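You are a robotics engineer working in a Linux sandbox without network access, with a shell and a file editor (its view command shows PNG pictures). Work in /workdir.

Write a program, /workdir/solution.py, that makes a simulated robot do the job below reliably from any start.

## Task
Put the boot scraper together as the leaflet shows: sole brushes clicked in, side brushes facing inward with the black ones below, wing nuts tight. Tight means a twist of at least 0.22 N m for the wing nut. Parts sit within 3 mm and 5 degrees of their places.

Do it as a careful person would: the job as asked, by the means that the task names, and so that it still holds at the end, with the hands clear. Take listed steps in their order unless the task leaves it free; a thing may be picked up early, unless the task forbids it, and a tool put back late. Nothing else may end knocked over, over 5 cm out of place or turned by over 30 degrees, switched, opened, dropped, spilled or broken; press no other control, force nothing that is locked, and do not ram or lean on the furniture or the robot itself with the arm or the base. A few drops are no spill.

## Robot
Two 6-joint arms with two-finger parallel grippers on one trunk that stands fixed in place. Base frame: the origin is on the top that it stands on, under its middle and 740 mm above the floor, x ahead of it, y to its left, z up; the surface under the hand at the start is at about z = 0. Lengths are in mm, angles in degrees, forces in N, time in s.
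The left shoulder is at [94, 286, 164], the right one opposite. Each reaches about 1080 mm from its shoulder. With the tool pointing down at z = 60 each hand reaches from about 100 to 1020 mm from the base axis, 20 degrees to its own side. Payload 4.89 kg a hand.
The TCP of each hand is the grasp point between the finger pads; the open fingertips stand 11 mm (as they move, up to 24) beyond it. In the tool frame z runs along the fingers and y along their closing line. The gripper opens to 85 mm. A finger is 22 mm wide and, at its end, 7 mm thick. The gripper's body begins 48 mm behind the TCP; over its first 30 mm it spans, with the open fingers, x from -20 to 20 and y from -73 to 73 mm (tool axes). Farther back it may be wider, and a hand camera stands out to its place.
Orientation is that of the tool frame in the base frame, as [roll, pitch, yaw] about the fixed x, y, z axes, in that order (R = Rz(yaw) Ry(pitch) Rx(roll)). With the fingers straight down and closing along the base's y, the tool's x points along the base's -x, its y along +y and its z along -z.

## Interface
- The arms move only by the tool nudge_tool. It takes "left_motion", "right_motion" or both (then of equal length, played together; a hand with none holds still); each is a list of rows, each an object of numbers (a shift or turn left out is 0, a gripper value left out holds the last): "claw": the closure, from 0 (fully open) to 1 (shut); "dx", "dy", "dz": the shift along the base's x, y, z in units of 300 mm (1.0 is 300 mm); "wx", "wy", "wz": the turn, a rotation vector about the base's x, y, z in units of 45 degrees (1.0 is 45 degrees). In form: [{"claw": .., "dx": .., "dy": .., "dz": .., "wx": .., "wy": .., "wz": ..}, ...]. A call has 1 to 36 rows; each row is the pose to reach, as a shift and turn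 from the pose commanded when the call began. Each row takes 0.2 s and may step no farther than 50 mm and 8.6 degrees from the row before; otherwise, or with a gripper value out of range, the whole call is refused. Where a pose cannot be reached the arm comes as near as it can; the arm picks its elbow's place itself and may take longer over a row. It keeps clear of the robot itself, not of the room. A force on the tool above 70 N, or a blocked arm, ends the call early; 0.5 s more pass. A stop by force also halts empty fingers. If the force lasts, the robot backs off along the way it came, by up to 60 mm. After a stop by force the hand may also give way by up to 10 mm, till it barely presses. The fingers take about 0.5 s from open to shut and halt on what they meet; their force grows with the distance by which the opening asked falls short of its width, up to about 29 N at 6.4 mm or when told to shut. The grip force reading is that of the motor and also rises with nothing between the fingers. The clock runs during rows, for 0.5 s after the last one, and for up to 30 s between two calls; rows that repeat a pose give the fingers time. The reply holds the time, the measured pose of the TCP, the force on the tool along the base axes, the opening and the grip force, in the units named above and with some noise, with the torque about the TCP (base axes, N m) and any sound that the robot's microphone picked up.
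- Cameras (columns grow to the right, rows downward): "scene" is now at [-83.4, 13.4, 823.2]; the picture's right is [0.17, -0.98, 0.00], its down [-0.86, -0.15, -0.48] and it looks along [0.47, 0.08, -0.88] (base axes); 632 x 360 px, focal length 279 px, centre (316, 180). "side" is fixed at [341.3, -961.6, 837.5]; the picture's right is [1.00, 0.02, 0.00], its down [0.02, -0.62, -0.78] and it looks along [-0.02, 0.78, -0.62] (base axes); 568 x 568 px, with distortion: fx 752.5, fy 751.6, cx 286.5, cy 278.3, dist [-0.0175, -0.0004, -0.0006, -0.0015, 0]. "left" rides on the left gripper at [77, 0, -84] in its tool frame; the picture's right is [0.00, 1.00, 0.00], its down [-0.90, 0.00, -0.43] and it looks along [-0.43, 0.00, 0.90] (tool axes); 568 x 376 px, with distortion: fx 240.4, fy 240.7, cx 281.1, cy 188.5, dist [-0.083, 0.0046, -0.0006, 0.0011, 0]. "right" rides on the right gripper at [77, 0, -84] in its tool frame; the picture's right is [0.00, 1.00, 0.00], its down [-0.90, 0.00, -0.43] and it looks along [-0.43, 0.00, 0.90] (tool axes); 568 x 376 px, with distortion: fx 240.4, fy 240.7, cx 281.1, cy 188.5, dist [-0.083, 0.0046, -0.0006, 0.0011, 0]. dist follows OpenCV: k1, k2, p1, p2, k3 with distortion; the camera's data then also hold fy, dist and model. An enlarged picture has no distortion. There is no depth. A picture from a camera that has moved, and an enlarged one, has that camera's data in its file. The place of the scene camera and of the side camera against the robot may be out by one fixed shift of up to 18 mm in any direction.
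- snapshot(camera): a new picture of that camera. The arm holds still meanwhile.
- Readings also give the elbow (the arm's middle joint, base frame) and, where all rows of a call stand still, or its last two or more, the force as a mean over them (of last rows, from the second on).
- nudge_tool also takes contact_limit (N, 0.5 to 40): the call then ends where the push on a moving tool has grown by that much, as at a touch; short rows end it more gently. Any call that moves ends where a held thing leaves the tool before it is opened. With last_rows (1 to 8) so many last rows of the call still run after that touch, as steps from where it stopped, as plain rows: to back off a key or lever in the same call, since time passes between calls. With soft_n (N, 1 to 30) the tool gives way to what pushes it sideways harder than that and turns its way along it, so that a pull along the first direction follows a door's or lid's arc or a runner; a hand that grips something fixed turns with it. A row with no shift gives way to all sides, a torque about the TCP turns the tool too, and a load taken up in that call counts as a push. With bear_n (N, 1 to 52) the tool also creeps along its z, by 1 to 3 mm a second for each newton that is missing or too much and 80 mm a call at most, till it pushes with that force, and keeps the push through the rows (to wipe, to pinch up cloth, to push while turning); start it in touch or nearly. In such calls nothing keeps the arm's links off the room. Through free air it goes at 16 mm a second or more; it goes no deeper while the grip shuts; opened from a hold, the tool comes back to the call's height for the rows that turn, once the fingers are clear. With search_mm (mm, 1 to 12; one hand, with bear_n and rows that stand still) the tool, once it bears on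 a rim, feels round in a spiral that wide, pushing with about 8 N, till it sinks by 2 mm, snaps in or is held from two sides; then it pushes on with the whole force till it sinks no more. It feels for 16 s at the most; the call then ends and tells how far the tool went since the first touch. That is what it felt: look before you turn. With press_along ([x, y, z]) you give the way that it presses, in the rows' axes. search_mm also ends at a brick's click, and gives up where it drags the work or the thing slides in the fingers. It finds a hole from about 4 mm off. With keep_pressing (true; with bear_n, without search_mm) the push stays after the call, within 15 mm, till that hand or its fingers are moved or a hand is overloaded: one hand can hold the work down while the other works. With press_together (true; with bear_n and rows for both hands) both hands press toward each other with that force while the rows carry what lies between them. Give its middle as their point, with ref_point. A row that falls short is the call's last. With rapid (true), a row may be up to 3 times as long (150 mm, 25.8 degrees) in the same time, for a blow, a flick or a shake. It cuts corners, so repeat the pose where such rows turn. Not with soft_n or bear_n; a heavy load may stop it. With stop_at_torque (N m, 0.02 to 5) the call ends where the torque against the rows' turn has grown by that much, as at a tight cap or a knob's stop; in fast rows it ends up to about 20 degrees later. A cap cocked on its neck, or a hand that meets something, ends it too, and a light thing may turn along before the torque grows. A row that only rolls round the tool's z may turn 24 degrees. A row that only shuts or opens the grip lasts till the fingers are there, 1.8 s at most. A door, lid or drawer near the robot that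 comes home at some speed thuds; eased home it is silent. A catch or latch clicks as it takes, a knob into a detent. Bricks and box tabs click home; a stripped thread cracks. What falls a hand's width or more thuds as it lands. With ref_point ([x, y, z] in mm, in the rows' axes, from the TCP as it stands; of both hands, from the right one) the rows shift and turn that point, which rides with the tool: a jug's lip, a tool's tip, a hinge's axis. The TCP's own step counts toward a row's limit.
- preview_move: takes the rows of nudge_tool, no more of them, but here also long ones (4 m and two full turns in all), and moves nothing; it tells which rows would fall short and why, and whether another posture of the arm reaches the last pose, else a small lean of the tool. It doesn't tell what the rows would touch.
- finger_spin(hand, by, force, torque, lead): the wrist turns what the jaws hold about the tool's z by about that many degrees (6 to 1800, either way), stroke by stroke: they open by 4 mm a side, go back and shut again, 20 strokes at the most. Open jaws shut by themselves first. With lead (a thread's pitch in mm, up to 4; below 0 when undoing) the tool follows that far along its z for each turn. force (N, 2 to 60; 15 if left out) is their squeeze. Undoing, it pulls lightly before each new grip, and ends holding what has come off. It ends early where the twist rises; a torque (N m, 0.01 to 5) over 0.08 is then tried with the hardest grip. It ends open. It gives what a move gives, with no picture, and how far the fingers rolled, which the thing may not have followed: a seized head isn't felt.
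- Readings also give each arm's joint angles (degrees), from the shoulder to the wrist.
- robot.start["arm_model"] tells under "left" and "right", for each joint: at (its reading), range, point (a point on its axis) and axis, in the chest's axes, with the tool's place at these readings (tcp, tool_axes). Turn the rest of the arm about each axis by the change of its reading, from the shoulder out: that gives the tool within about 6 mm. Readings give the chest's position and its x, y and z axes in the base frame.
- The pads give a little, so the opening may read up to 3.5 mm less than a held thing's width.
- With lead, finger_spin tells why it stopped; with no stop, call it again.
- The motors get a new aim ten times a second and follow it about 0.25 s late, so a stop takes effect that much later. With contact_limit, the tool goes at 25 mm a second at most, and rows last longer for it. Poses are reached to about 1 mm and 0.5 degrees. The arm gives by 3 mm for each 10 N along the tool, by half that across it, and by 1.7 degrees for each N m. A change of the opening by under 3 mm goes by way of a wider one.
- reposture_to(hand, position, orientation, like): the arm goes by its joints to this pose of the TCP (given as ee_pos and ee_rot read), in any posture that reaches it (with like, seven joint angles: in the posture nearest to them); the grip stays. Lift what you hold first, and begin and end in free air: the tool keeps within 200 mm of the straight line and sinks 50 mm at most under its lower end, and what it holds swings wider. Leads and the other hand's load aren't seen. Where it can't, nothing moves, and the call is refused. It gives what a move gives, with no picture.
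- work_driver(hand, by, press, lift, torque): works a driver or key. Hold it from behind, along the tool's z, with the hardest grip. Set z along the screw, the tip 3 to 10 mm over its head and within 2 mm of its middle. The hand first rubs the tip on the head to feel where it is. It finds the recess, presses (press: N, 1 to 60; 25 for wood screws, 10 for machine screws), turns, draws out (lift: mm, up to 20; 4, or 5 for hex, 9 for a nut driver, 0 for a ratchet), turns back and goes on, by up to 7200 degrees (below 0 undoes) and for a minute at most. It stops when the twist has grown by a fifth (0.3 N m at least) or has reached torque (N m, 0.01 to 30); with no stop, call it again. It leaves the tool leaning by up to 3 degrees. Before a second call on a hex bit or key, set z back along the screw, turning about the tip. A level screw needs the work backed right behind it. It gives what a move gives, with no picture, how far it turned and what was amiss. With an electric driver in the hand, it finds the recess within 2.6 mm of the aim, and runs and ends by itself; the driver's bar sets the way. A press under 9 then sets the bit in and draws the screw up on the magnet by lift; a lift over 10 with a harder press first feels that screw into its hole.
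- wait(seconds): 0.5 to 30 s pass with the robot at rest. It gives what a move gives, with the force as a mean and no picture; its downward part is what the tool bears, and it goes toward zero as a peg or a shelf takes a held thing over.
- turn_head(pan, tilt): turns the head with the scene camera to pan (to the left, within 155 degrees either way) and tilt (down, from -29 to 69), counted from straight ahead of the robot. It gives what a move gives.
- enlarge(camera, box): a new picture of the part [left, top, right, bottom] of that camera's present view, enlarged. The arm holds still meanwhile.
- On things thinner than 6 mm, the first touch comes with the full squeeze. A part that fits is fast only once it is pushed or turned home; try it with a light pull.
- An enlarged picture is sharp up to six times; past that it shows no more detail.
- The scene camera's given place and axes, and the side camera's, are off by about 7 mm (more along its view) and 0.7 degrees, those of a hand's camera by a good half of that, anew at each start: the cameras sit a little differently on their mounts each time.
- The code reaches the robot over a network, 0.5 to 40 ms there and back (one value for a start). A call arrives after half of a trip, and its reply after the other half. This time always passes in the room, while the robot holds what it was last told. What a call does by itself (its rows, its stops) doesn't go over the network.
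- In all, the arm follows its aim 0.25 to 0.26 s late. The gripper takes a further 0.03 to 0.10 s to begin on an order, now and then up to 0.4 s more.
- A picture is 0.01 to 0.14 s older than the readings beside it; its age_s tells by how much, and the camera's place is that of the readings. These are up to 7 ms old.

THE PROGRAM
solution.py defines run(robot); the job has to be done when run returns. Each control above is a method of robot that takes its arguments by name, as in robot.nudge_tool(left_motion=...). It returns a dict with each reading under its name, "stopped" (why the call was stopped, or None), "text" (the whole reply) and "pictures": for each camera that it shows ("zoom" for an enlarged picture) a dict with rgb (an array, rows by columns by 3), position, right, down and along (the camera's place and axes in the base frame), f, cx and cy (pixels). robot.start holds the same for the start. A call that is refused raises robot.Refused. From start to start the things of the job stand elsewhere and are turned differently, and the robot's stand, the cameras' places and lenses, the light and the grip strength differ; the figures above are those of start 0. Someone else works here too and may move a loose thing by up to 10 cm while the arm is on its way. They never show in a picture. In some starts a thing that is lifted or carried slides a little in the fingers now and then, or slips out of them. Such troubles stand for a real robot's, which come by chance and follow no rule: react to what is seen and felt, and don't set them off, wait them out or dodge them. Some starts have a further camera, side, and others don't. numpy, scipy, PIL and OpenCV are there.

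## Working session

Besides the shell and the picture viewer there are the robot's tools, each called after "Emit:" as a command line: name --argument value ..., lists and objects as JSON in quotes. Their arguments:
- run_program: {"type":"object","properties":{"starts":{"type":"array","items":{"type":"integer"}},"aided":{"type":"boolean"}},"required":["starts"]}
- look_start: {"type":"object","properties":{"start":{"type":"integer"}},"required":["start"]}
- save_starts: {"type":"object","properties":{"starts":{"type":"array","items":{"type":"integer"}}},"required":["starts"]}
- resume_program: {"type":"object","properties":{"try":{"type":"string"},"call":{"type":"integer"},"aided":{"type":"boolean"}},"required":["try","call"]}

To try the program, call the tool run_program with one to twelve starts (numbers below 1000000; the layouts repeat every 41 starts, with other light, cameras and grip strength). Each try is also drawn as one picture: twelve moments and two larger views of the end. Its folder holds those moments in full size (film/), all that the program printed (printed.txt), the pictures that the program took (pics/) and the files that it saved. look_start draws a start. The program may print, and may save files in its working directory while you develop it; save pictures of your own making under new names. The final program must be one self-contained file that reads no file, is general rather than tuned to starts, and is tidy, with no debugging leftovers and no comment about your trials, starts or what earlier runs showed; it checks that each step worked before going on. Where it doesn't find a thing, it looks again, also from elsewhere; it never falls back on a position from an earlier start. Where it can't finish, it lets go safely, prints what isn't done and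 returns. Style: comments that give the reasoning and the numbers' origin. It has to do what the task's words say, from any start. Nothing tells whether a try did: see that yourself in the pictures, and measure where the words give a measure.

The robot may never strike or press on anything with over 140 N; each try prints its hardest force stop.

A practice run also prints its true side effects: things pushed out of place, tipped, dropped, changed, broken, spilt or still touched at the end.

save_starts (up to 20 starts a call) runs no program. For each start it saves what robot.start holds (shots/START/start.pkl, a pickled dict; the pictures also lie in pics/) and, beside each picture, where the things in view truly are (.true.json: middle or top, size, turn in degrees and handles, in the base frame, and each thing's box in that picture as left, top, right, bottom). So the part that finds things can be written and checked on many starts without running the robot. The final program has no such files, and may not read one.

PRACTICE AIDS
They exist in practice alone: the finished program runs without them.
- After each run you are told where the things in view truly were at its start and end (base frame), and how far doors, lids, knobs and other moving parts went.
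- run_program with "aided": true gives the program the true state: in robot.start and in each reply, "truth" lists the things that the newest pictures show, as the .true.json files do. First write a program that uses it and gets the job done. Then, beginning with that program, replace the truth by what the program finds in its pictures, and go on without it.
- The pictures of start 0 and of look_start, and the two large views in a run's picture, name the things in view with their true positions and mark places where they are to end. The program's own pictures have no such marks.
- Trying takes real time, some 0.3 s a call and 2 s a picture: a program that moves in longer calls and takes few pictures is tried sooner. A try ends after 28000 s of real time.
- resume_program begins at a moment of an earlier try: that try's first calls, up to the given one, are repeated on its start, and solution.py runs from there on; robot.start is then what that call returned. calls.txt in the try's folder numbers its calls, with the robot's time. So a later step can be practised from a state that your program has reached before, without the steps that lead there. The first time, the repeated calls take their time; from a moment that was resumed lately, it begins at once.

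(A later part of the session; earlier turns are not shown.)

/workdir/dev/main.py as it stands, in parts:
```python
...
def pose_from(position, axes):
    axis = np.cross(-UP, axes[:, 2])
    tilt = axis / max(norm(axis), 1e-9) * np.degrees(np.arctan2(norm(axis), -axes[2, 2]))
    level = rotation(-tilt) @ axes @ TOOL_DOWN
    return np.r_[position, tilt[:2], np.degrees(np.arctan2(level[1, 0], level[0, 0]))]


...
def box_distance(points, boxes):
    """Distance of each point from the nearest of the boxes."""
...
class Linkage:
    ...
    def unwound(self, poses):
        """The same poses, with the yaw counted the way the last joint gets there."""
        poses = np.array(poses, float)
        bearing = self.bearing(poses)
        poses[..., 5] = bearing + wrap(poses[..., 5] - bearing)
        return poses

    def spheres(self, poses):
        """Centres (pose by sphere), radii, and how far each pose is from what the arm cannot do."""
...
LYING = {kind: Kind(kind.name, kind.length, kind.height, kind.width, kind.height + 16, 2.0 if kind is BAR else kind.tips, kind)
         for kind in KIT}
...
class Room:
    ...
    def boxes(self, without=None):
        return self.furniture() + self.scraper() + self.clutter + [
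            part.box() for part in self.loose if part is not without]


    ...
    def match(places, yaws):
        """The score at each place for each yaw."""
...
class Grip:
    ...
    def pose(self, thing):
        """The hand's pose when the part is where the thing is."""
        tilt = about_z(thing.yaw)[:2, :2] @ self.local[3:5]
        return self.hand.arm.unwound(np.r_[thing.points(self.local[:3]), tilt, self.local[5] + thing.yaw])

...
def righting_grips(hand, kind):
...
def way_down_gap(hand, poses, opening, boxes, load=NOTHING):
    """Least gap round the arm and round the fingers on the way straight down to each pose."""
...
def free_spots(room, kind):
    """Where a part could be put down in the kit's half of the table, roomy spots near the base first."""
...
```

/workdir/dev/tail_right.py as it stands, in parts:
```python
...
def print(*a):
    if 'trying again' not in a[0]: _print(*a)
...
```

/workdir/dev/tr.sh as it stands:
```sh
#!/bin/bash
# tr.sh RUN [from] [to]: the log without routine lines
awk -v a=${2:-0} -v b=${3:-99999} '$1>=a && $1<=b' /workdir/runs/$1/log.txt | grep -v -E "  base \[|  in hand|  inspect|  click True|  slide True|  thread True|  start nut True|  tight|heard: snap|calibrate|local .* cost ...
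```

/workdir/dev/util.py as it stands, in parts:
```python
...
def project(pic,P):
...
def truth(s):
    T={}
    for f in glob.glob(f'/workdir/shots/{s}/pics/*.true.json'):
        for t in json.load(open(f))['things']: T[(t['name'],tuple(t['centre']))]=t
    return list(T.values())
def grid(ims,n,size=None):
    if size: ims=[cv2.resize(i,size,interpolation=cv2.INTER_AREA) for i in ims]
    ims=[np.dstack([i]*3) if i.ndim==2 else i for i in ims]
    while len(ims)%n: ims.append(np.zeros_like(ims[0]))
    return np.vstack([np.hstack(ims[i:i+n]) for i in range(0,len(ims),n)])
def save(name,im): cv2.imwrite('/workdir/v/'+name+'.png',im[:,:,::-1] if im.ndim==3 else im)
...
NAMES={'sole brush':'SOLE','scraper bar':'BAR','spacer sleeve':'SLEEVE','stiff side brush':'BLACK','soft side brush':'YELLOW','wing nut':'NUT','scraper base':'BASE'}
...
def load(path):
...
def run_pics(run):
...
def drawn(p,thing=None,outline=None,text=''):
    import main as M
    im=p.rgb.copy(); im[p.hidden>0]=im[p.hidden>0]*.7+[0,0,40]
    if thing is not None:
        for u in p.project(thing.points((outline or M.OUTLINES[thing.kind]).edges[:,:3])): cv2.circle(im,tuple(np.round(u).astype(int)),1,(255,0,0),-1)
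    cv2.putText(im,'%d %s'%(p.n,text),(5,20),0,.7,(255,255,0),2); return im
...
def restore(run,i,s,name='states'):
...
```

```bash
cd /workdir/dev; for s in 54 57; do W=170 ./tr.sh 024_start$s | grep -v -E " known| search|CLOSE|END\?" | sed -E "s/', '\*.*//"; echo; done; python - <<'E'
from util import *; import main as M
P=[p for p in run_pics('024_start45') if p.tag=='look_round' and (176<p.n<=192)]
save('a',grid([drawn(p) for p in P],4,(500,330)))
E
```

```text
 74 63 survey [736. 536.] 12 [] 15
 74 63 === SCENARIO scraper bar [(40,)]
 74 63 PICK left scraper (470 81 z0 y87) 1.00 o 26 cost 0.00
 89 115 TIPPED scraper bar 40 [ 120. -144.] 90
 100 132 round [ 120. -144.] 120 ['*L.scrape (121 -144 z0 y91) 0.95 t-e [ 0.8 -0. ] dz 0.0 yaw -0.6 tilt 90']
 108 150 round [ 121. -143.8] 45 ['*L.scrape (121 -143 z0 y91) 0.93 t-e [ 0.4 -0.3] dz 0.0 yaw -0.9 tilt 90']
 108 150 PICK left *L.scrape (121 -143 z0 y91) 0.93 o 58 cost -100
 123 197 PUT *E.scrape (420 56 z0 y315) 1.00
 125 199 on end *E.scrape (419 55 z0 y496) 1.00 [-1.4 -0.9] t-e [ 0.4 -0.9] dz 0.0 yaw 73.5 tilt 90 (array([419., 56., 65.]), 29.0, 90)
 125 199 PICK left *E.scrape (419 55 z0 y496) 1.00 o 28 cost -50.82
 138 245 PUT *scraper (445 81 z0 y90) 1.00
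 146 254 round [445. 81.] 45 ['*scraper (445 82 z0 y90) 1.00 t-e [ 0.7 -0. ] dz 0.0 yaw -0.3 tilt 0']
 146 254 RIGHTED in 3
 146 254 === SCENARIO black side brush [(65,)]
 146 254 PICK left black si (297 -175 z0 y2) 0.85 o 67 cost 0.00
 155 274 TIP no spot
 161 294 PUT *black si (445 306 z0 y90) 1.00
 161 294 PICK left black si (276 250 z0 y179) 0.80 o 67 cost 0.00
 169 312 TIP no spot
 175 330 PUT *black si (295 256 z0 y180) 1.00
 175 330 === SCENARIO sole brush [(-55,), (-55,)]
 175 330 PICK left sole bru (324 417 z0 y179) 0.92 o 50 cost 0.00
 192 370 TIPPED sole brush -55 [ 120. -169.] 270
 204 388 round [ 120. -169.] 60 ['*sole bru (69 -207 z0 y74) 0.49 t-e [-40.1 15.9] dz 0.0 yaw -0.7 tilt 96']
 212 401 round [ 120. -169.] 120 ['*L.sole b (45 -241 z0 y253) 0.91 t-e [ 0.5 -1.6] dz 0.0 yaw 0.2 tilt 96']
 220 414 round [445. 306.] 45 ['*black si (445 307 z0 y90) 0.86 t-e [-0.7 -0.6] dz 0.0 yaw -0.0 tilt 0']
 228 424 round [295. 256.] 45 ['*black si (296 256 z0 y180) 0.77 t-e [ 0.5 -0.5] dz 0.0 yaw -0.2 tilt 0']
 237 443 round [ 44.7 -241. ] 45 ['*L.sole b (44 -243 z0 y253) 0.86 t-e [-1.9 -1.2] dz 0.0 yaw 0.3 tilt 96']
 237 443 PICK right *L.sole b (44 -243 z0 y253) 0.86 o 52 cost 36
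 249 481 PUT *L.sole b (145 -144 z0 y270) 1.00
 257 488 round [ 145. -144.] 45 ['*L.sole b (148 -141 z0 y271) 0.72 t-e [ 0.6 -0. ] dz 0.0 yaw -0.9 tilt 96']
 257 488 PICK right *L.sole b (148 -141 z0 y271) 0.72 o 52 cost -100
 272 534 PUT *sole bru (120 -119 z0 y90) 1.00
 280 544 round [ 120. -119.] 45 ['*sole bru (98 -117 z0 y90) 0.92 t-e [-1.7 -4.6] dz 6.0 yaw -0.4 tilt 45']
 280 544 RIGHTED in 5
 280 544 === SCENARIO wing nut [(-90, (270, 45)), (-90, (270, 45))]
 280 544 TIP no grip
 280 544 TIP no grip
 280 544 PICK right wing nut (448 -208 z0 y58) 1.00 o 53 cost 0.00
 294 585 TIPPED wing nut -90 [445. -69.] 180
 302 593 round [445. -69.] 60 ['*L.wing n (444 -83 z0 y183) 0.95 t-e [-0.1 0.8] dz -1.5 yaw -0.9 tilt 122']
 302 593 TIP no grip
 310 601 round [445. -69.] 120 ['*L.wing n (444 -83 z0 y181) 0.92 t-e [0.1 0.7] dz -1.5 yaw 1.0 tilt 122
 318 616 round [444.1 -83.3] 45 ['*L.wing n (444 -83 z0 y182) 0.95 t-e [-0. 0.8] dz -1.5 yaw -0.0 tilt 122']
 318 616 PICK left *L.wing n (444 -83 z0 y182) 0.95 o 55 cost -100
 333 671 PUT *wing nut (645 -294 z0 y270) 1.00
 344 689 round [ 645. -294.] 45 ['*wing nut (641 -294 z0 y91) 0.99 t-e [ 0.3 -0.3] dz -0.5 yaw 0.8 tilt 0']
 344 689 RIGHTED in 2
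 344 689 === SCENARIO scraper bar [(-40,)]
 344 689 PICK left scraper (445 82 z0 y90) 1.00 o 26 cost 0.00
 361 732 TIPPED scraper bar -40 [120. 131.] 270
 370 744 round [120. 131.] 120 ['*L.scrape (125 131 z0 y90) 0.97 t-e [ 0.4 -0. ] dz 0.0 yaw -0.3 tilt 90']
 378 763 round [125. 130.6] 45 ['*L.scrape (124 131 z0 y90) 0.97 t-e [ 0.3 -1. ] dz 0.0 yaw -0.1 tilt 90']
 378 763 PICK left *L.scrape (124 131 z0 y90) 0.97 o 58 cost -100
 394 811 PUT *E.scrape (420 56 z0 y315) 1.00
 396 813 on end *E.scrape (419 55 z0 y315) 1.00 [-1. -1.] t-e [-0.7 0.7] dz 0.0 yaw -83.4 tilt 90 (array([419., 56., 65.]), -128.0, 90)
 396 813 PICK left *E.scrape (419 55 z0 y315) 1.00 o 28 cost -100
 408 859 PUT *scraper (445 81 z0 y90) 1.00
 416 867 round [445. 81.] 45 ['*scraper (444 82 z0 y90) 1.00 t-e [ 0.1 -0.1] dz 0.0 yaw 0.0 tilt 0']
 416 867 RIGHTED in 3
 416 867 === SCENARIO yellow side brush [(65,)]
 416 867 PICK left yellow s (288 -98 z0 y1) 0.89 o 67 cost 0.00
 426 888 TIP no spot
 432 906 PUT *yellow s (245 -119 z0 y0) 1.00
 432 906 PICK right yellow s (271 345 z0 y176) 0.73 o 67 cost 0.00
 443 932 TIP no spot
 456 962 PUT *yellow s (120 106 z0 y90) 1.00
 457 966 END cpu 149.49 real 1260.88 pics 132

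 73 63 survey [736. 636.] 13 [] 15
 73 63 === SCENARIO scraper bar [(40,)]
 73 63 PICK left scraper (472 154 z0 y88) 1.00 o 26 cost 0.00
 86 112 TIPPED scraper bar 40 [ 145. -144.] 90
 96 125 round [ 145. -144.] 120 ['*L.scrape (148 -143 z0 y92) 0.98 t-e [1.4 0.3] dz 0.0 yaw 0.0 tilt 90']
 104 138 round [ 148.3 -143.4] 45 ['*L.scrape (147 -143 z0 y92) 0.99 t-e [ 0.9 -0.6] dz 0.0 yaw -0.1 tilt 90']
 104 138 PICK left *L.scrape (147 -143 z0 y92) 0.99 o 58 cost -100
 119 183 PUT *E.scrape (470 -44 z0 y135) 1.00
 121 185 on end *E.scrape (471 -44 z0 y315) 1.00 [0.6 0.2] t-e [-0.3 0.9] dz 0.0 yaw 82.0 tilt 90 (array([471., -43., 65.]), -143.0, 90)
 121 185 PICK right *E.scrape (471 -44 z0 y315) 1.00 o 28 cost -100
 135 235 PUT *scraper (470 181 z0 y90) 1.00
 143 244 round [470. 181.] 45 ['*scraper (472 180 z0 y90) 0.97 t-e [0.6 0.9] dz 0.0 yaw -0.1 tilt 0']
 143 244 RIGHTED in 3
 143 244 === SCENARIO black side brush [(65,)]
 143 244 PICK left black si (321 -78 z0 y3) 0.85 o 67 cost 0.00
 153 272 TIP no spot
 159 292 PUT *black si (120 -94 z0 y270) 1.00
 159 292 PICK right black si (291 344 z0 y189) 0.77 o 67 cost 0.00
 175 339 ! [] stopped in row 15 (right hand): the arm was blocked (forearm on something outside); the commanded pose is now the measured one
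 178 345 TIPPED black side brush 65 [ 620. -244.] 225
 186 354 round [ 620. -244.] 120 ['*black si (625 -241 z0 y232) 0.76 t-e [ 1.7 -0.3] dz 0.0 yaw 0.0 tilt 0
 194 369 round [120. -94.] 45 ['*black si (120 -94 z0 y270) 0.85 t-e [ 0.1 -0.5] dz 0.0 yaw 0.3 tilt 0']
 202 382 round [ 625.3 -240.8] 45 ['*black si (626 -240 z0 y232) 0.77 t-e [ 2.5 -0.5] dz 0.0 yaw -0.1 tilt 0']
 202 382 RIGHTED in 2
 202 382 === SCENARIO sole brush [(-55,), (-55,)]
 202 382 PICK left sole bru (251 554 z0 y130) 0.92 o 50 cost 0.00
 218 423 TIPPED sole brush -55 [145. 506.] 270
 228 440 round [145. 506.] 60 ['*sole bru (201 481 z7 y156) 0.97 t-e [2. 0.6] dz 5.9 yaw -1.5 tilt 19']
 238 455 round [145. 506.] 120 ['*sole bru (200 481 z7 y156) 0.97 t-e [0.9 0.7] dz 5.5 yaw -1.7 tilt 19']
 247 466 round [200.1 481.3] 45 ['*sole bru (199 481 z7 y156) 0.97 t-e [0.2 0.2] dz 5.6 yaw -2.0 tilt 19']
 247 466 PICK right *sole bru (199 481 z7 y156) 0.97 o 57 cost 34.65
 262 515 PUT *sole bru (320 331 z0 y0) 1.00
 270 523 round [320. 331.] 45 ['*sole bru (318 332 z0 y0) 0.96 t-e [-0.2 -0.9] dz 0.0 yaw 0.6 tilt 0']
 270 523 RIGHTED in 2
 270 523 === SCENARIO wing nut [(-90, (270, 45)), (-90, (270, 45))]
 270 523 PICK right wing nut (615 -111 z0 y9) 1.00 o 53 cost 0.00
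 281 547 TIP no spot
 287 567 PUT *wing nut (345 -69 z0 y90) 1.00
 287 567 TIP no grip
 287 567 PICK left wing nut (428 -10 z0 y34) 1.00 o 53 cost 0.00
 304 611 TIPPED wing nut -90 [120. 306.] 180
 314 623 round [120. 306.] 60 ['*L.wing n (120 290 z0 y183) 0.94 t-e [ 0. -0.2] dz -1.5 yaw -1.7 tilt 122']
 314 623 TIP no grip
 324 634 round [120. 306.] 120 ['*L.wing n (120 289 z0 y182) 0.91 t-e [-0.3 -0.5] dz -1.5 yaw -1.4 tilt 122']
 332 646 round [345. -69.] 45 ['*wing nut (346 -69 z0 y90) 0.99 t-e [ 0.3 -0.3] dz -0.5 yaw -0.6 tilt 0']
 340 656 round [119.7 289.4] 45 ['*L.wing n (120 289 z0 y183) 0.87 t-e [-0.2 -0.6] dz -1.5 yaw -1.5 tilt 122']
 340 656 PICK left *L.wing n (120 289 z0 y183) 0.87 o 55 cost -98.40
 347 681 T put_down : there is no room to put the wing nut down
 347 681 T put_down : there is no room to put the wing nut down
 347 681 T put_down : there is no room to put the wing nut down
 347 681 T put_down : there is no room to put the wing nut down
 347 681 T put_down : there is no room to put the wing nut down
 347 681 T put_down : there is no room to put the wing nut down
 347 681 T put_down : there is no room to put the wing nut down
 347 681 T put_down : there is no room to put the wing nut down
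 347 681 GAVE UP
 347 681 T put_down : there is no room to put the wing nut down
 347 681 SCENARIO TROUBLE there is no room to put the wing nut down
 347 681 T put_down : there is no room to put the wing nut down
 347 681 T put_down : there is no room to put the wing nut down
 347 681 Traceback (most recent call last):
 347 681 END cpu 119.28 real 915.04 pics 115
```

View /workdir/v/a.png

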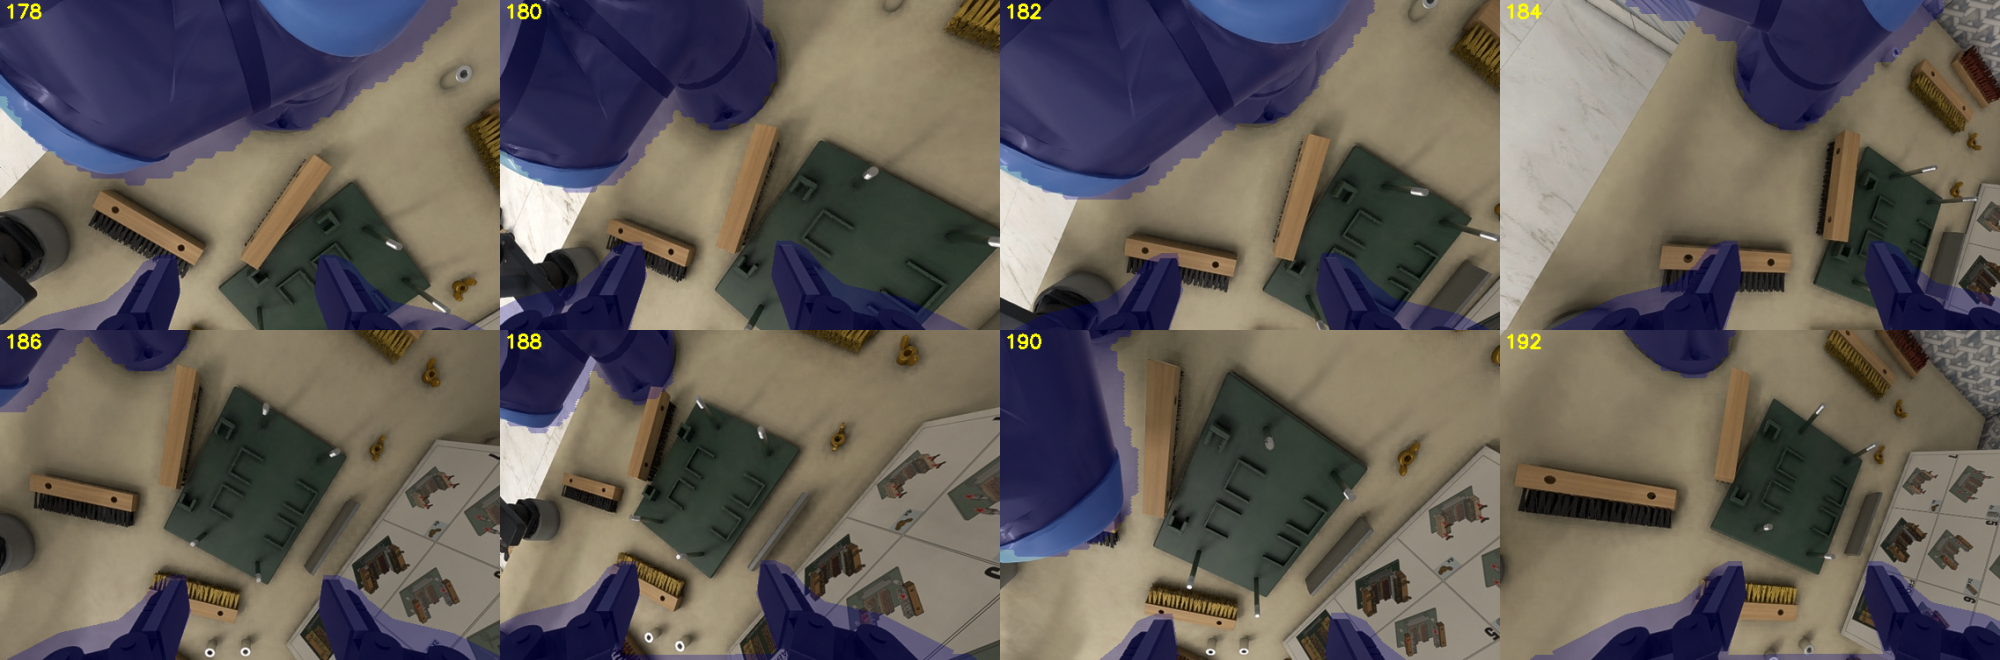

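```bash
cd /workdir/dev; cat > t41.py <<'E'
from util import *; import main as M, time
np.set_printoptions(precision=1,suppress=True,linewidth=200)
room,H,d=restore('024_start57',-1,57)
print(d['hands'][0]['grip'],d['hands'][0]['pose'])
for h in H:
  for g in M.righting_grips(h,M.LYING[M.NUT]):
    r=g.righted; spots=M.free_spots(room,r.kind); some=[M.replace(s,yaw=t) for s in spots for t in range(0,360,45)]
    gaps=M.way_down_gap(h,[r.pose(s) for s in some],r.opening,room.boxes(),r.load())
    print(h.side,r.local,len(spots),np.sort(gaps)[::-1][:12],(gaps>12).sum())
    gaps=M.way_down_gap(h,[r.pose(s) for s in some],r.opening,room.boxes())
    print('   no load',np.sort(gaps)[::-1][:12],(gaps>12).sum())
E
python t41.py
```

```text
('wing nut', array([ -0. , -17.3,  22.4,  55. ,  -0. , 270. ]), 47, 38.9) [119.4 277.2 180.2  43.3   2.   92.6]
left [ -0.  -17.3  22.4  55.   -0.  270. ] 154 [17.5 17.5 16.8 14.1 13.4 13.4 11.3 11.3 10.3 10.3  9.1  8.9] 6
   no load [17.5 17.5 16.8 14.1 13.4 13.4 11.3 11.3 10.3 10.3  9.1  8.9] 6
left [ -0.  -16.   26.8  43.   -0.   90. ] 154 [19.1 19.1 19.1 19.1 19.1 19.1 19.1 18.  17.5 17.  16.6 16.5] 26
   no load [19.1 19.1 19.1 19.1 19.1 19.1 19.1 18.  17.5 17.  16.6 16.5] 26
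right [ -0.  -17.3  22.4  55.   -0.  270. ] 154 [17.3 11.3 10.9 10.3  9.6  8.4  7.7  7.5  7.3  6.8  6.1  5.8] 1
   no load [17.3 11.3 10.9 10.3  9.6  8.4  7.7  7.5  7.3  6.8  6.1  5.8] 1
right [ -0.  -16.   26.8  43.   -0.   90. ] 154 [19.1 19.1 17.5 17.  16.6 16.5 15.3 14.7 14.7 14.4 14.1 14.1] 16
   no load [19.1 19.1 17.5 17.  16.6 16.5 15.3 14.7 14.7 14.4 14.1 14.1] 16
```

```bash
cd /workdir/dev; grep -E "^   17[2-8] " ../runs/024_start57/all.txt | cut -c1-200; grep -n "blocked" ../runs/024_start57/calls.txt | head -3; sed -n 1,3p ../runs/024_start57/calls.txt | cut -c1-200; cat > t42.py <<'E'
from util import *; import main as M, time, re
np.set_printoptions(precision=1,suppress=True,linewidth=200)
room,H,d=restore('024_start57',1,57); print(d['n'],np.array(room.fixtures))
for l in open('/workdir/runs/024_start57/all.txt'):
    if re.match(r'   17[3-6] ',l):
        a,b=[np.array(eval(x)) for x in re.findall(r'\[[^\]]*\]',l)[:2]]
        pose=H[1].arm.unwound(M.pose_from(a,Rot.from_euler('xyz',b,degrees=True).as_matrix())); c,r,s=H[1].arm.spheres(pose)
        g=M.box_distance(c[0],room.boxes())-r; print(pose,s,g[6:].min(),g[6:].argmin()+6,c[0][[16,19,28,29,32,35]].tolist()if 0 else c[0][[19,28,34]].round().tolist())
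E
python t42.py; ls ../runs/024_start57/film
```

```text
   172 325.6 r r2  [606.1, -233.9, 201.2] [-148.6, 9.4, -150.6] F [-0.2, 0.1, -1.4] M [0.06, 0.01, 0.02] w 53.2  
   173 330.1 r r20  [606.5, -229.3, 181.5] [117.7, 11.4, 51.1] F [0.1, 0.3, -1.3] M [0.02, -0.01, -0.03] w 53.2  
   174 332.4 r r9  [608.0, -231.7, 179.8] [115.3, -0.2, 44.7] F [0.5, -0.1, -1.1] M [-0.02, -0.01, -0.02] w 53.2  
   175 338.9 r r17 {'contact_limit': 5} [606.4, -226.9, 77.3] [114.6, -1.1, 45.3] F [0.6, 0.3, -1.8] M [-0.02, 0.03, 0.03] w 53.2 stopped in row 15 (right hand): the arm was blocked (forearm on someth
   176 340.2 r r3  [606.4, -226.9, 77.2] [114.6, -1.1, 45.3] F [-0.8, 0.3, 0.4] M [0.02, 0.0, 0.01] w 67.2  
   177 342.7 r r10  [573.6, -195.0, 98.1] [114.6, -1.1, 45.3] F [0.5, -0.8, 0.0] M [-0.02, -0.01, -0.03] w 67.2  
   178 345.4 r r11  [574.7, -196.6, 180.5] [114.7, -1.1, 45.3] F [0.5, -0.3, 0.0] M [0.01, -0.02, -0.03] w 67.2  
1 3.6 s nudge_tool
2 6.1 s nudge_tool
3 8.5 s nudge_tool
178 [[ 633.5 -608.     1.    -0.    96.5  213.   265.     0.6    0.8]
 [ 760.  -608.     1.    -0.    30.   213.   265.     0.     0. ]
 [ 597.5  181.     1.    -0.    96.5  213.   265.     0.6    0.8]
 [ 724.   181.     1.    -0.    30.   213.   265.     0.     0. ]]
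[ 606.5 -229.3  181.5  -44.3  -44.6 -122. ] [15.4] 37.600677490234375 38 [[219.0, -334.0, 549.0], [434.0, -229.0, 238.0], [454.0, -77.0, 292.0]]
[ 608.  -231.7  179.8  -45.9  -45.6 -135.4] [12.] 43.373779296875 38 [[228.0, -329.0, 544.0], [436.0, -227.0, 227.0], [454.0, -76.0, 283.0]]
[ 606.4 -226.9   77.3  -45.6  -46.9 -135.4] [11.4] 26.106975555419922 42 [[305.0, -288.0, 485.0], [433.0, -224.0, 120.0], [449.0, -74.0, 178.0]]
[ 606.4 -226.9   77.2  -45.6  -46.9 -135.4] [11.4] 26.02791976928711 42 [[306.0, -288.0, 485.0], [433.0, -224.0, 120.0], [449.0, -74.0, 178.0]]
00_0s.png
01_27s.png
02_56s.png
03_91s.png
04_120s.png
05_163s.png
06_226s.png
07_283s.png
08_360s.png
09_446s.png
10_558s.png
11_681s.png
```

```bash
cd /workdir/dev; ls ../runs/024_start57/pics | grep -E "side|scene" | head -5; ls ../runs/024_start57/pics | wc -l;  python - <<'E'
from util import *; import main as M
a=cv2.imread('/workdir/runs/024_start57/film/08_360s.png')[:,:,::-1]; print(a.shape)
P=[p for p in run_pics('024_start57') if p.tag=='look_round' and (178<p.n<=186)]
ims=[]
for p in P[:2]:
    im=drawn(p); u=p.project(np.array([433.,-224,0])).astype(int); cv2.circle(im,tuple(u),8,(255,0,0),2); ims.append(im)
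p=[p for p in run_pics('024_start57') if p.tag=='look_down'][12]; im=drawn(p); u=p.project(np.array([433.,-224,0])).astype(int); cv2.circle(im,tuple(u),8,(255,0,0),2)
save('a',grid([a.copy(),im]+ims,2,(700,460)))
E
```

```text
000_scene.json
000_scene.png
000_side.json
000_side.png
238
(400, 640, 3)
```

View /workdir/v/a.png

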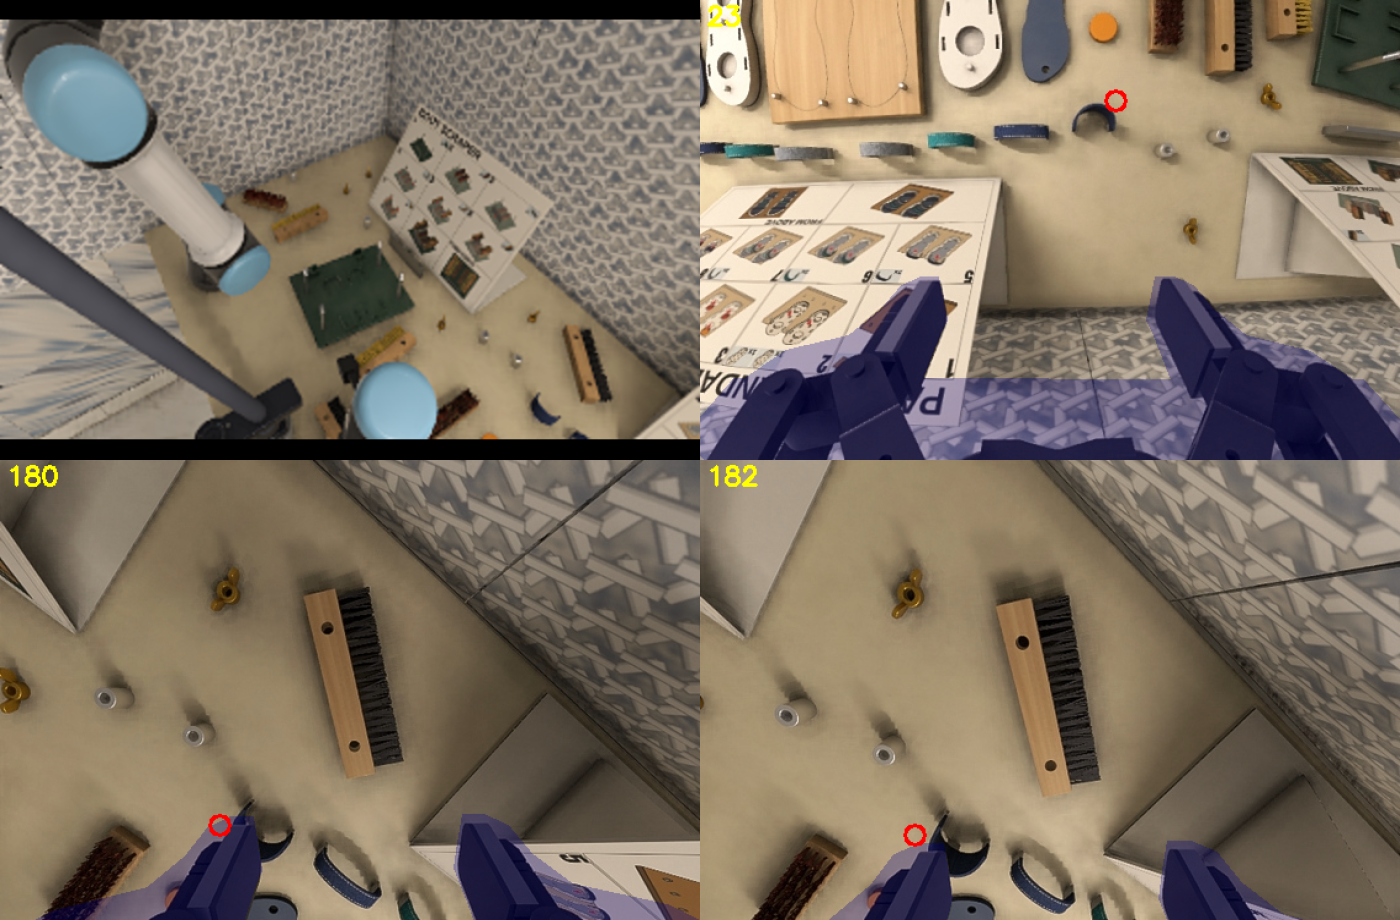

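```bash
cd /workdir/dev; cat t11.py; python - <<'E'
from util import *
for s in (16,57):
    for t in truth(s):
        if t['name'] not in NAMES: print(s,t['name'],t['centre'],t.get('size'),t.get('foot_top_z'))
import pickle; print(sorted(pickle.load(open('rooms.pkl','rb')).keys()))
E
```

```text
from util import *
import main as M,time,sys
np.set_printoptions(precision=0,suppress=True,linewidth=170)
for s in map(int,sys.argv[1:]) if sys.argv[1:] else range(20):
    room,H=world(s); t0=time.time(); out=[]
    if M.out_of_reach(H,room.base,4):
        for d in (20,32,45,70,100):
            ok=[st for st in M.STUDS if not M.out_of_reach(H,M.replace(room.base,xy=room.base.points([*(d*st/M.norm(st)),0])[:2]),8)]
            if ok: break
        out.append('DRAG %d %s'%(d,ok)); st=ok[0]; room.base=M.replace(room.base,xy=room.base.points([*(d*st/M.norm(st)),0])[:2])
        out.append('way:%s'%[p.kind.name for p in room.loose if M.box_distance(p.spine()*[1,1,0],room.scraper()).min()<p.kind.width/2+6])
        room.loose=[p for p in room.loose if M.box_distance(p.spine()*[1,1,0],room.scraper()).min()>=p.kind.width/2+6]
    for step in M.STEPS:
        k=step[0].kind
        for n in range(12):
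            parts=[p for p in room.loose if p.kind is k]; places=[p for p in step if p not in room.filled]
            if not parts or not places: break
            w=M.best_fitting(H,parts,places)
            if w:
                if w[0].cost>30: out.append('(%s %.0f)'%(k.name,w[0].cost))
                room.filled.append(w[2]); room.loose=[p for p in room.loose if p is not w[1]]; continue
            G=sorted([(g,p) for p in parts for h in H for g in M.clear_grips(h,p,False)[:1]],key=lambda a:a[0].cost)
            if not G: out.append('[%s %s NO GRIP]'%(k.name,[p.xy for p in parts])); break
            g,p=G[0]; room.loose=[q for q in room.loose if q is not p]
            spot=M.best_spot(M.replace(g,local=g.level),places)
            out.append('[%s %s %s%.0f %s->%s]'%(k.name.split()[0],p.xy,g.hand.side[0],g.cost,g.local[3:],spot and spot.xy))
            if spot: room.loose.append(spot)
    print(s,'%.0fs'%(time.time()-t0),' '.join(out),flush=True)
[0, 1, 2, 3, 4, 5, 6, 7, 8, 9, 10, 11, 12, 13, 14, 15, 16, 17, 18, 19]
```

```bash
cd /workdir/dev; nproc; sed -e 's/room,H=world(s); t0/room,H=world(s); room.clutter=[c[:6]+[int(os.environ["CH"])]+c[7:] for c in room.clutter]; t0/' t11.py > t11b.py; (CH=42 python t11b.py > /tmp/a42.txt &  CH=80 python t11b.py > /tmp/a80.txt; wait); cut -c1-220 /tmp/a42.txt; echo; diff <(sed -E 's/ [0-9]+s / /' /tmp/a42.txt) <(sed -E 's/ [0-9]+s / /' /tmp/a80.txt) | cut -c1-250
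```

```text
2
0 17s (sleeve 59) [yellow [521. 453.] l12 [ -0. -12.   0.]->[270. -71.]] [wing [441. 511.] l24 [ -0. -24.   0.]->[320. 304.]]
1 19s DRAG 45 [array([95., 65.])] way:['yellow side brush'] [sole [144. 613.] l12 [ -0. -12.   0.]->[120. 156.]] [sleeve [346. 667.] l0 [0. 0. 0.]->[470. 231.]]
2 50s [sole [248. 438.] r15 [0. 0. 0.]->[145.  81.]] [sleeve [615. 374.] l12 [ -0. -12.   0.]->[470.  81.]] [sleeve [ 581. -172.] l12 [  3. -12.  15.]->[470.  81.]] [sleeve [611. 451.] l24 [ 17. -17.  45.]->[470.  81.]] 
3 32s DRAG 32 [array([-95.,  65.])] way:['black side brush'] (sole brush 47) [scraper [463. 461.] l0 [0. 0. 0.]->[495. 331.]] (sleeve 33) [wing [634. 100.] l17 [  0.  12. 180.]->[320. 581.]] [wing [123. 612.] l51 [-9. 35
4 33s [sole [412. 683.] l34 [15.  0.  0.]->[195.   6.]] [sleeve [202. 569.] l12 [ -0. -12.   0.]->[470. 281.]] [sleeve [612. 530.] l19 [-12.   3.  75.]->[470. 281.]] (wing nut 42) [wing [560.  27.] l20 [ -0. -12.   0.]->
5 25s (sole brush 44) [sole [208. 559.] l24 [ -0. -24.   0.]->[170. 181.]] [sleeve [221. 694.] l19 [ -0. -12.   0.]->[195. 206.]] [black [349. 454.] l58 [15.  0.  0.]->[170. 181.]] (yellow side brush 36) [wing [570. 658.
6 16s [sole [ 238. -279.] r16 [8. 0. 0.]->[120. 106.]] [sole [390. 433.] r24 [ 0. 24.  0.]->[145.  56.]]
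7 34s DRAG 45 [array([ 95., -35.])] way:[] (sole brush 43) [sole [ 249. -290.] r47 [15.  0.  0.]->[ 120. -119.]] (scraper bar 47) [sleeve [ 667. -200.] l12 [-12.   0. 270.]->[445. -19.]] (wing nut 40) (wing nut 54) [wing
8 25s [sole [ 220. -283.] l22 [ -0. -12.   0.]->[ 145. -119.]] [sole [407. 505.] l103 [30.  0.  0.]->[120. -94.]] [sleeve [451. 423.] r12 [-10.   6. 240.]->[120.  56.]] (wing nut 48) [wing [538. 457.] r66 [ 18. -31.  30.
9 25s [sole [549. 467.] l24 [  0.  24. 180.]->[470. 404.]] [sole [ 298. -235.] l55 [0. 0. 0.]->[470. 404.]] (yellow side brush 53) [yellow [280. 457.] l12 [ -0. -12.   0.]->[220. -71.]] [wing [396. 492.] l19 [ -0. -12.  
10 15s [sole [320. 465.] r43 [-8. 12.  0.]->[145.  77.]] (sleeve 42) [wing [462. -52.] l34 [ -0. -24.   0.]->[145.  77.]]
11 21s [sole [265. 503.] l30 [-15.   0. 180.]->[120. -96.]] (sleeve 48) [sleeve [571. 384.] l40 [ 0.  0. 45.]->[120.  54.]] [black [222. 313.] r36 [ -0. -12.   0.]->[ 270. -171.]] [wing [507. 514.] l24 [ -0. -24.   0.]->
12 32s DRAG 20 [array([95., 65.])] way:[] [sleeve [607. 527.] l25 [ 21. -12.  60.]->[470. 256.]] (black side brush 52) [yellow [276. 101.] l59 [15.  0.  0.]->[320. 456.]] [wing [253. 696.] l35 [  0.  12. 180.]->[320.  81
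13 20s (sole brush 43) [sleeve [484. 458.] l24 [  6. -23.  15.]->[445.  77.]] (yellow side brush 48) (wing nut 37) [wing [377. 487.] r66 [-18. -31. 150.]->[445. -23.]]
14 19s DRAG 32 [array([ 95., -35.])] way:[] [sole [265. 467.] r18 [ -0. -12. 180.]->[ 120. -119.]] (wing nut 47) [wing [452. 176.] l24 [ 0. 12.  0.]->[295. 231.]]
15 14s (sole brush 47) (black side brush 51) [yellow [282. -37.] l40 [15.  0.  0.]->[270. -67.]] (wing nut 34) [wing [484. 488.] l12 [ -0. -12.   0.]->[420. 108.]]
16 17s [sole [251. 553.] l16 [ -8.   0. 180.]->[120. -94.]] [sleeve [367. 604.] l24 [ 17. -17.  45.]->[445. 306.]] [yellow [298. 431.] l12 [ 0. 12.  0.]->[295. 356.]] (wing nut 34)
17 52s [sole [611. 413.] l28 [ 8. 12.  0.]->[145.  56.]] (scraper bar 47) [sleeve [275. 449.] r12 [ -0. -12.   0.]->[145.  81.]] [sleeve [ 559. -171.] l12 [ -0. -12.   0.]->[145.  56.]] [wing [370. 465.] r19 [ -0. -12.  
18 15s DRAG 45 [array([-95.,  65.])] way:[] (scraper bar 47) [black [209. 599.] l12 [ -0. -12.   0.]->[295. 631.]] [wing [325. 800.] l24 [ -0. -24.   0.]->[345. 606.]]
19 21s [sole [ 216. -276.] l24 [ -0. -24.   0.]->[145.   6.]] [sole [475. 438.] r36 [ 0. 36.  0.]->[145.   6.]] [sleeve [235. 445.] r12 [ -0. -12.   0.]->[145.  81.]] (yellow side brush 34) (wing nut 41)

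1c1
< 0 (sleeve 59) [yellow [521. 453.] l12 [ -0. -12.   0.]->[270. -71.]] [wing [441. 511.] l24 [ -0. -24.   0.]->[320. 304.]]
---
> 0 [sole [ 236. -225.] l67 [ 15. -12.   0.]->[ 120. -121.]] [sleeve [ 368. -279.] l57 [ -0.   0. 105.]->[420. 179.]] [yellow [521. 453.] l12 [ -0. -12.   0.]->[270. -71.]] [wing [441. 511.] l24 [ -0. -24.   0.]->[320. 304.]]
3,8c3,8
< 2 [sole [248. 438.] r15 [0. 0. 0.]->[145.  81.]] [sleeve [615. 374.] l12 [ -0. -12.   0.]->[470.  81.]] [sleeve [ 581. -172.] l12 [  3. -12.  15.]->[470.  81.]] [sleeve [611. 451.] l24 [ 17. -17.  45.]->[470.  81.]] (black side brush 56) (yellow si
< 3 DRAG 32 [array([-95.,  65.])] way:['black side brush'] (sole brush 47) [scraper [463. 461.] l0 [0. 0. 0.]->[495. 331.]] (sleeve 33) [wing [634. 100.] l17 [  0.  12. 180.]->[320. 581.]] [wing [123. 612.] l51 [-9. 35. 15.]->[295. 581.]]
< 4 [sole [412. 683.] l34 [15.  0.  0.]->[195.   6.]] [sleeve [202. 569.] l12 [ -0. -12.   0.]->[470. 281.]] [sleeve [612. 530.] l19 [-12.   3.  75.]->[470. 281.]] (wing nut 42) [wing [560.  27.] l20 [ -0. -12.   0.]->[320. 456.]]
< 5 (sole brush 44) [sole [208. 559.] l24 [ -0. -24.   0.]->[170. 181.]] [sleeve [221. 694.] l19 [ -0. -12.   0.]->[195. 206.]] [black [349. 454.] l58 [15.  0.  0.]->[170. 181.]] (yellow side brush 36) [wing [570. 658.] l12 [ -0. -12.   0.]->[370. 10
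< 6 [sole [ 238. -279.] r16 [8. 0. 0.]->[120. 106.]] [sole [390. 433.] r24 [ 0. 24.  0.]->[145.  56.]]
< 7 DRAG 45 [array([ 95., -35.])] way:[] (sole brush 43) [sole [ 249. -290.] r47 [15.  0.  0.]->[ 120. -119.]] (scraper bar 47) [sleeve [ 667. -200.] l12 [-12.   0. 270.]->[445. -19.]] (wing nut 40) (wing nut 54) [wing [584. 397.] l28 [ -3. -12. 165.
---
> 2 [sole [248. 438.] r15 [0. 0. 0.]->[145.  81.]] [sole [ 364. -263.] l24 [ -0. -24.   0.]->[145.  81.]] [sleeve [615. 374.] l12 [ -0. -12.   0.]->[470.  81.]] [sleeve [ 581. -172.] l12 [  3. -12.  15.]->[470.  81.]] [sleeve [611. 451.] l24 [ 17. -1
> 3 DRAG 32 [array([-95.,  65.])] way:['black side brush'] (sole brush 47) [sole [347.  29.] l70 [ -0. -12.   0.]->[245. 606.]] [scraper [463. 461.] l0 [0. 0. 0.]->[495. 331.]] (sleeve 33) [wing [634. 100.] l17 [  0.  12. 180.]->[320. 581.]] [wing [1
> 4 [sole [412. 683.] l34 [15.  0.  0.]->[195.   6.]] [sole [366. -64.] l42 [ -0. -12.   0.]->[195.   6.]] [sleeve [202. 569.] l12 [ -0. -12.   0.]->[470. 281.]] [sleeve [612. 530.] l19 [-12.   3.  75.]->[470. 281.]] (wing nut 42) [wing [560.  27.] l
> 5 [sole [208. 559.] l24 [ -0. -24.   0.]->[145. 181.]] [sole [290. -81.] l73 [15.  0.  0.]->[195. 206.]] [sleeve [221. 694.] l19 [ -0. -12.   0.]->[195. 206.]] [black [349. 454.] l58 [15.  0.  0.]->[170. 181.]] (yellow side brush 36) [wing [570. 65
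> 6 [sole [390. 433.] r24 [ 0. 24.  0.]->[145.  56.]] [sole [ 238. -279.] r45 [15.  0.  0.]->[120. 106.]]
> 7 DRAG 45 [array([ 95., -35.])] way:[] (sole brush 43) [sole [ 249. -290.] r60 [15.  0.  0.]->[ 120. -119.]] (scraper bar 47) [sleeve [ 667. -200.] l12 [-12.   0. 270.]->[445. -19.]] (wing nut 54) [wing [584. 397.] l28 [ -3. -12. 165.]->[245. -94.]
10c10
< 9 [sole [549. 467.] l24 [  0.  24. 180.]->[470. 404.]] [sole [ 298. -235.] l55 [0. 0. 0.]->[470. 404.]] (yellow side brush 53) [yellow [280. 457.] l12 [ -0. -12.   0.]->[220. -71.]] [wing [396. 492.] l19 [ -0. -12.   0.]->[420. 129.]]
---
> 9 [sole [549. 467.] l24 [  0.  24. 180.]->[470. 404.]] [sole [ 298. -235.] l76 [0. 0. 0.]->[470. 404.]] (yellow side brush 53) [yellow [280. 457.] l12 [ -0. -12.   0.]->[220. -71.]] [wing [396. 492.] l19 [ -0. -12.   0.]->[420. 129.]]
13c13
< 12 DRAG 20 [array([95., 65.])] way:[] [sleeve [607. 527.] l25 [ 21. -12.  60.]->[470. 256.]] (black side brush 52) [yellow [276. 101.] l59 [15.  0.  0.]->[320. 456.]] [wing [253. 696.] l35 [  0.  12. 180.]->[320.  81.]] [wing [615.   8.] l46 [ 0. 2
---
> 12 DRAG 20 [array([95., 65.])] way:[] [sole [312. -86.] l79 [23.  0.  0.]->[120. 156.]] [sleeve [607. 527.] l25 [ 21. -12.  60.]->[470. 256.]] (black side brush 52) [yellow [276. 101.] l59 [15.  0.  0.]->[320. 456.]] [wing [253. 696.] l35 [  0.  12
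15c15
< 14 DRAG 32 [array([ 95., -35.])] way:[] [sole [265. 467.] r18 [ -0. -12. 180.]->[ 120. -119.]] (wing nut 47) [wing [452. 176.] l24 [ 0. 12.  0.]->[295. 231.]]
---
> 14 DRAG 32 [array([ 95., -35.])] way:[] [sole [265. 467.] r18 [ -0. -12. 180.]->[ 120. -119.]] (sleeve 50) [wing [452. 176.] l24 [ 0. 12.  0.]->[295. 231.]] [wing [ 432. -283.] l34 [  3. -12.  15.]->[295. 231.]]
17,19c17,19
< 16 [sole [251. 553.] l16 [ -8.   0. 180.]->[120. -94.]] [sleeve [367. 604.] l24 [ 17. -17.  45.]->[445. 306.]] [yellow [298. 431.] l12 [ 0. 12.  0.]->[295. 356.]] (wing nut 34)
< 17 [sole [611. 413.] l28 [ 8. 12.  0.]->[145.  56.]] (scraper bar 47) [sleeve [275. 449.] r12 [ -0. -12.   0.]->[145.  81.]] [sleeve [ 559. -171.] l12 [ -0. -12.   0.]->[145.  56.]] [wing [370. 465.] r19 [ -0. -12.   0.]->[270. -94.]] [wing [ 221. 
< 18 DRAG 45 [array([-95.,  65.])] way:[] (scraper bar 47) [black [209. 599.] l12 [ -0. -12.   0.]->[295. 631.]] [wing [325. 800.] l24 [ -0. -24.   0.]->[345. 606.]]
---
> 16 [sole [251. 553.] l16 [ -8.   0. 180.]->[120. -94.]] [sole [ 310. -165.] l45 [-15.   0.   0.]->[120. -94.]] [sleeve [367. 604.] l24 [ 17. -17.  45.]->[445. 306.]] [yellow [298. 431.] l12 [ 0. 12.  0.]->[295. 356.]] (wing nut 34)
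> 17 (sole brush 39) [sole [611. 413.] l28 [ 8. 12.  0.]->[145.  56.]] (scraper bar 47) [sleeve [275. 449.] r12 [ -0. -12.   0.]->[145.  81.]] [sleeve [ 559. -171.] l12 [ -0. -12.   0.]->[145.  56.]] [wing [370. 465.] r19 [ -0. -12.   0.]->[270. -94.
> 18 DRAG 45 [array([-95.,  65.])] way:[] (sole brush 45) (scraper bar 47) [black [209. 599.] l12 [ -0. -12.   0.]->[295. 631.]] [wing [325. 800.] l24 [ -0. -24.   0.]->[345. 606.]]
```

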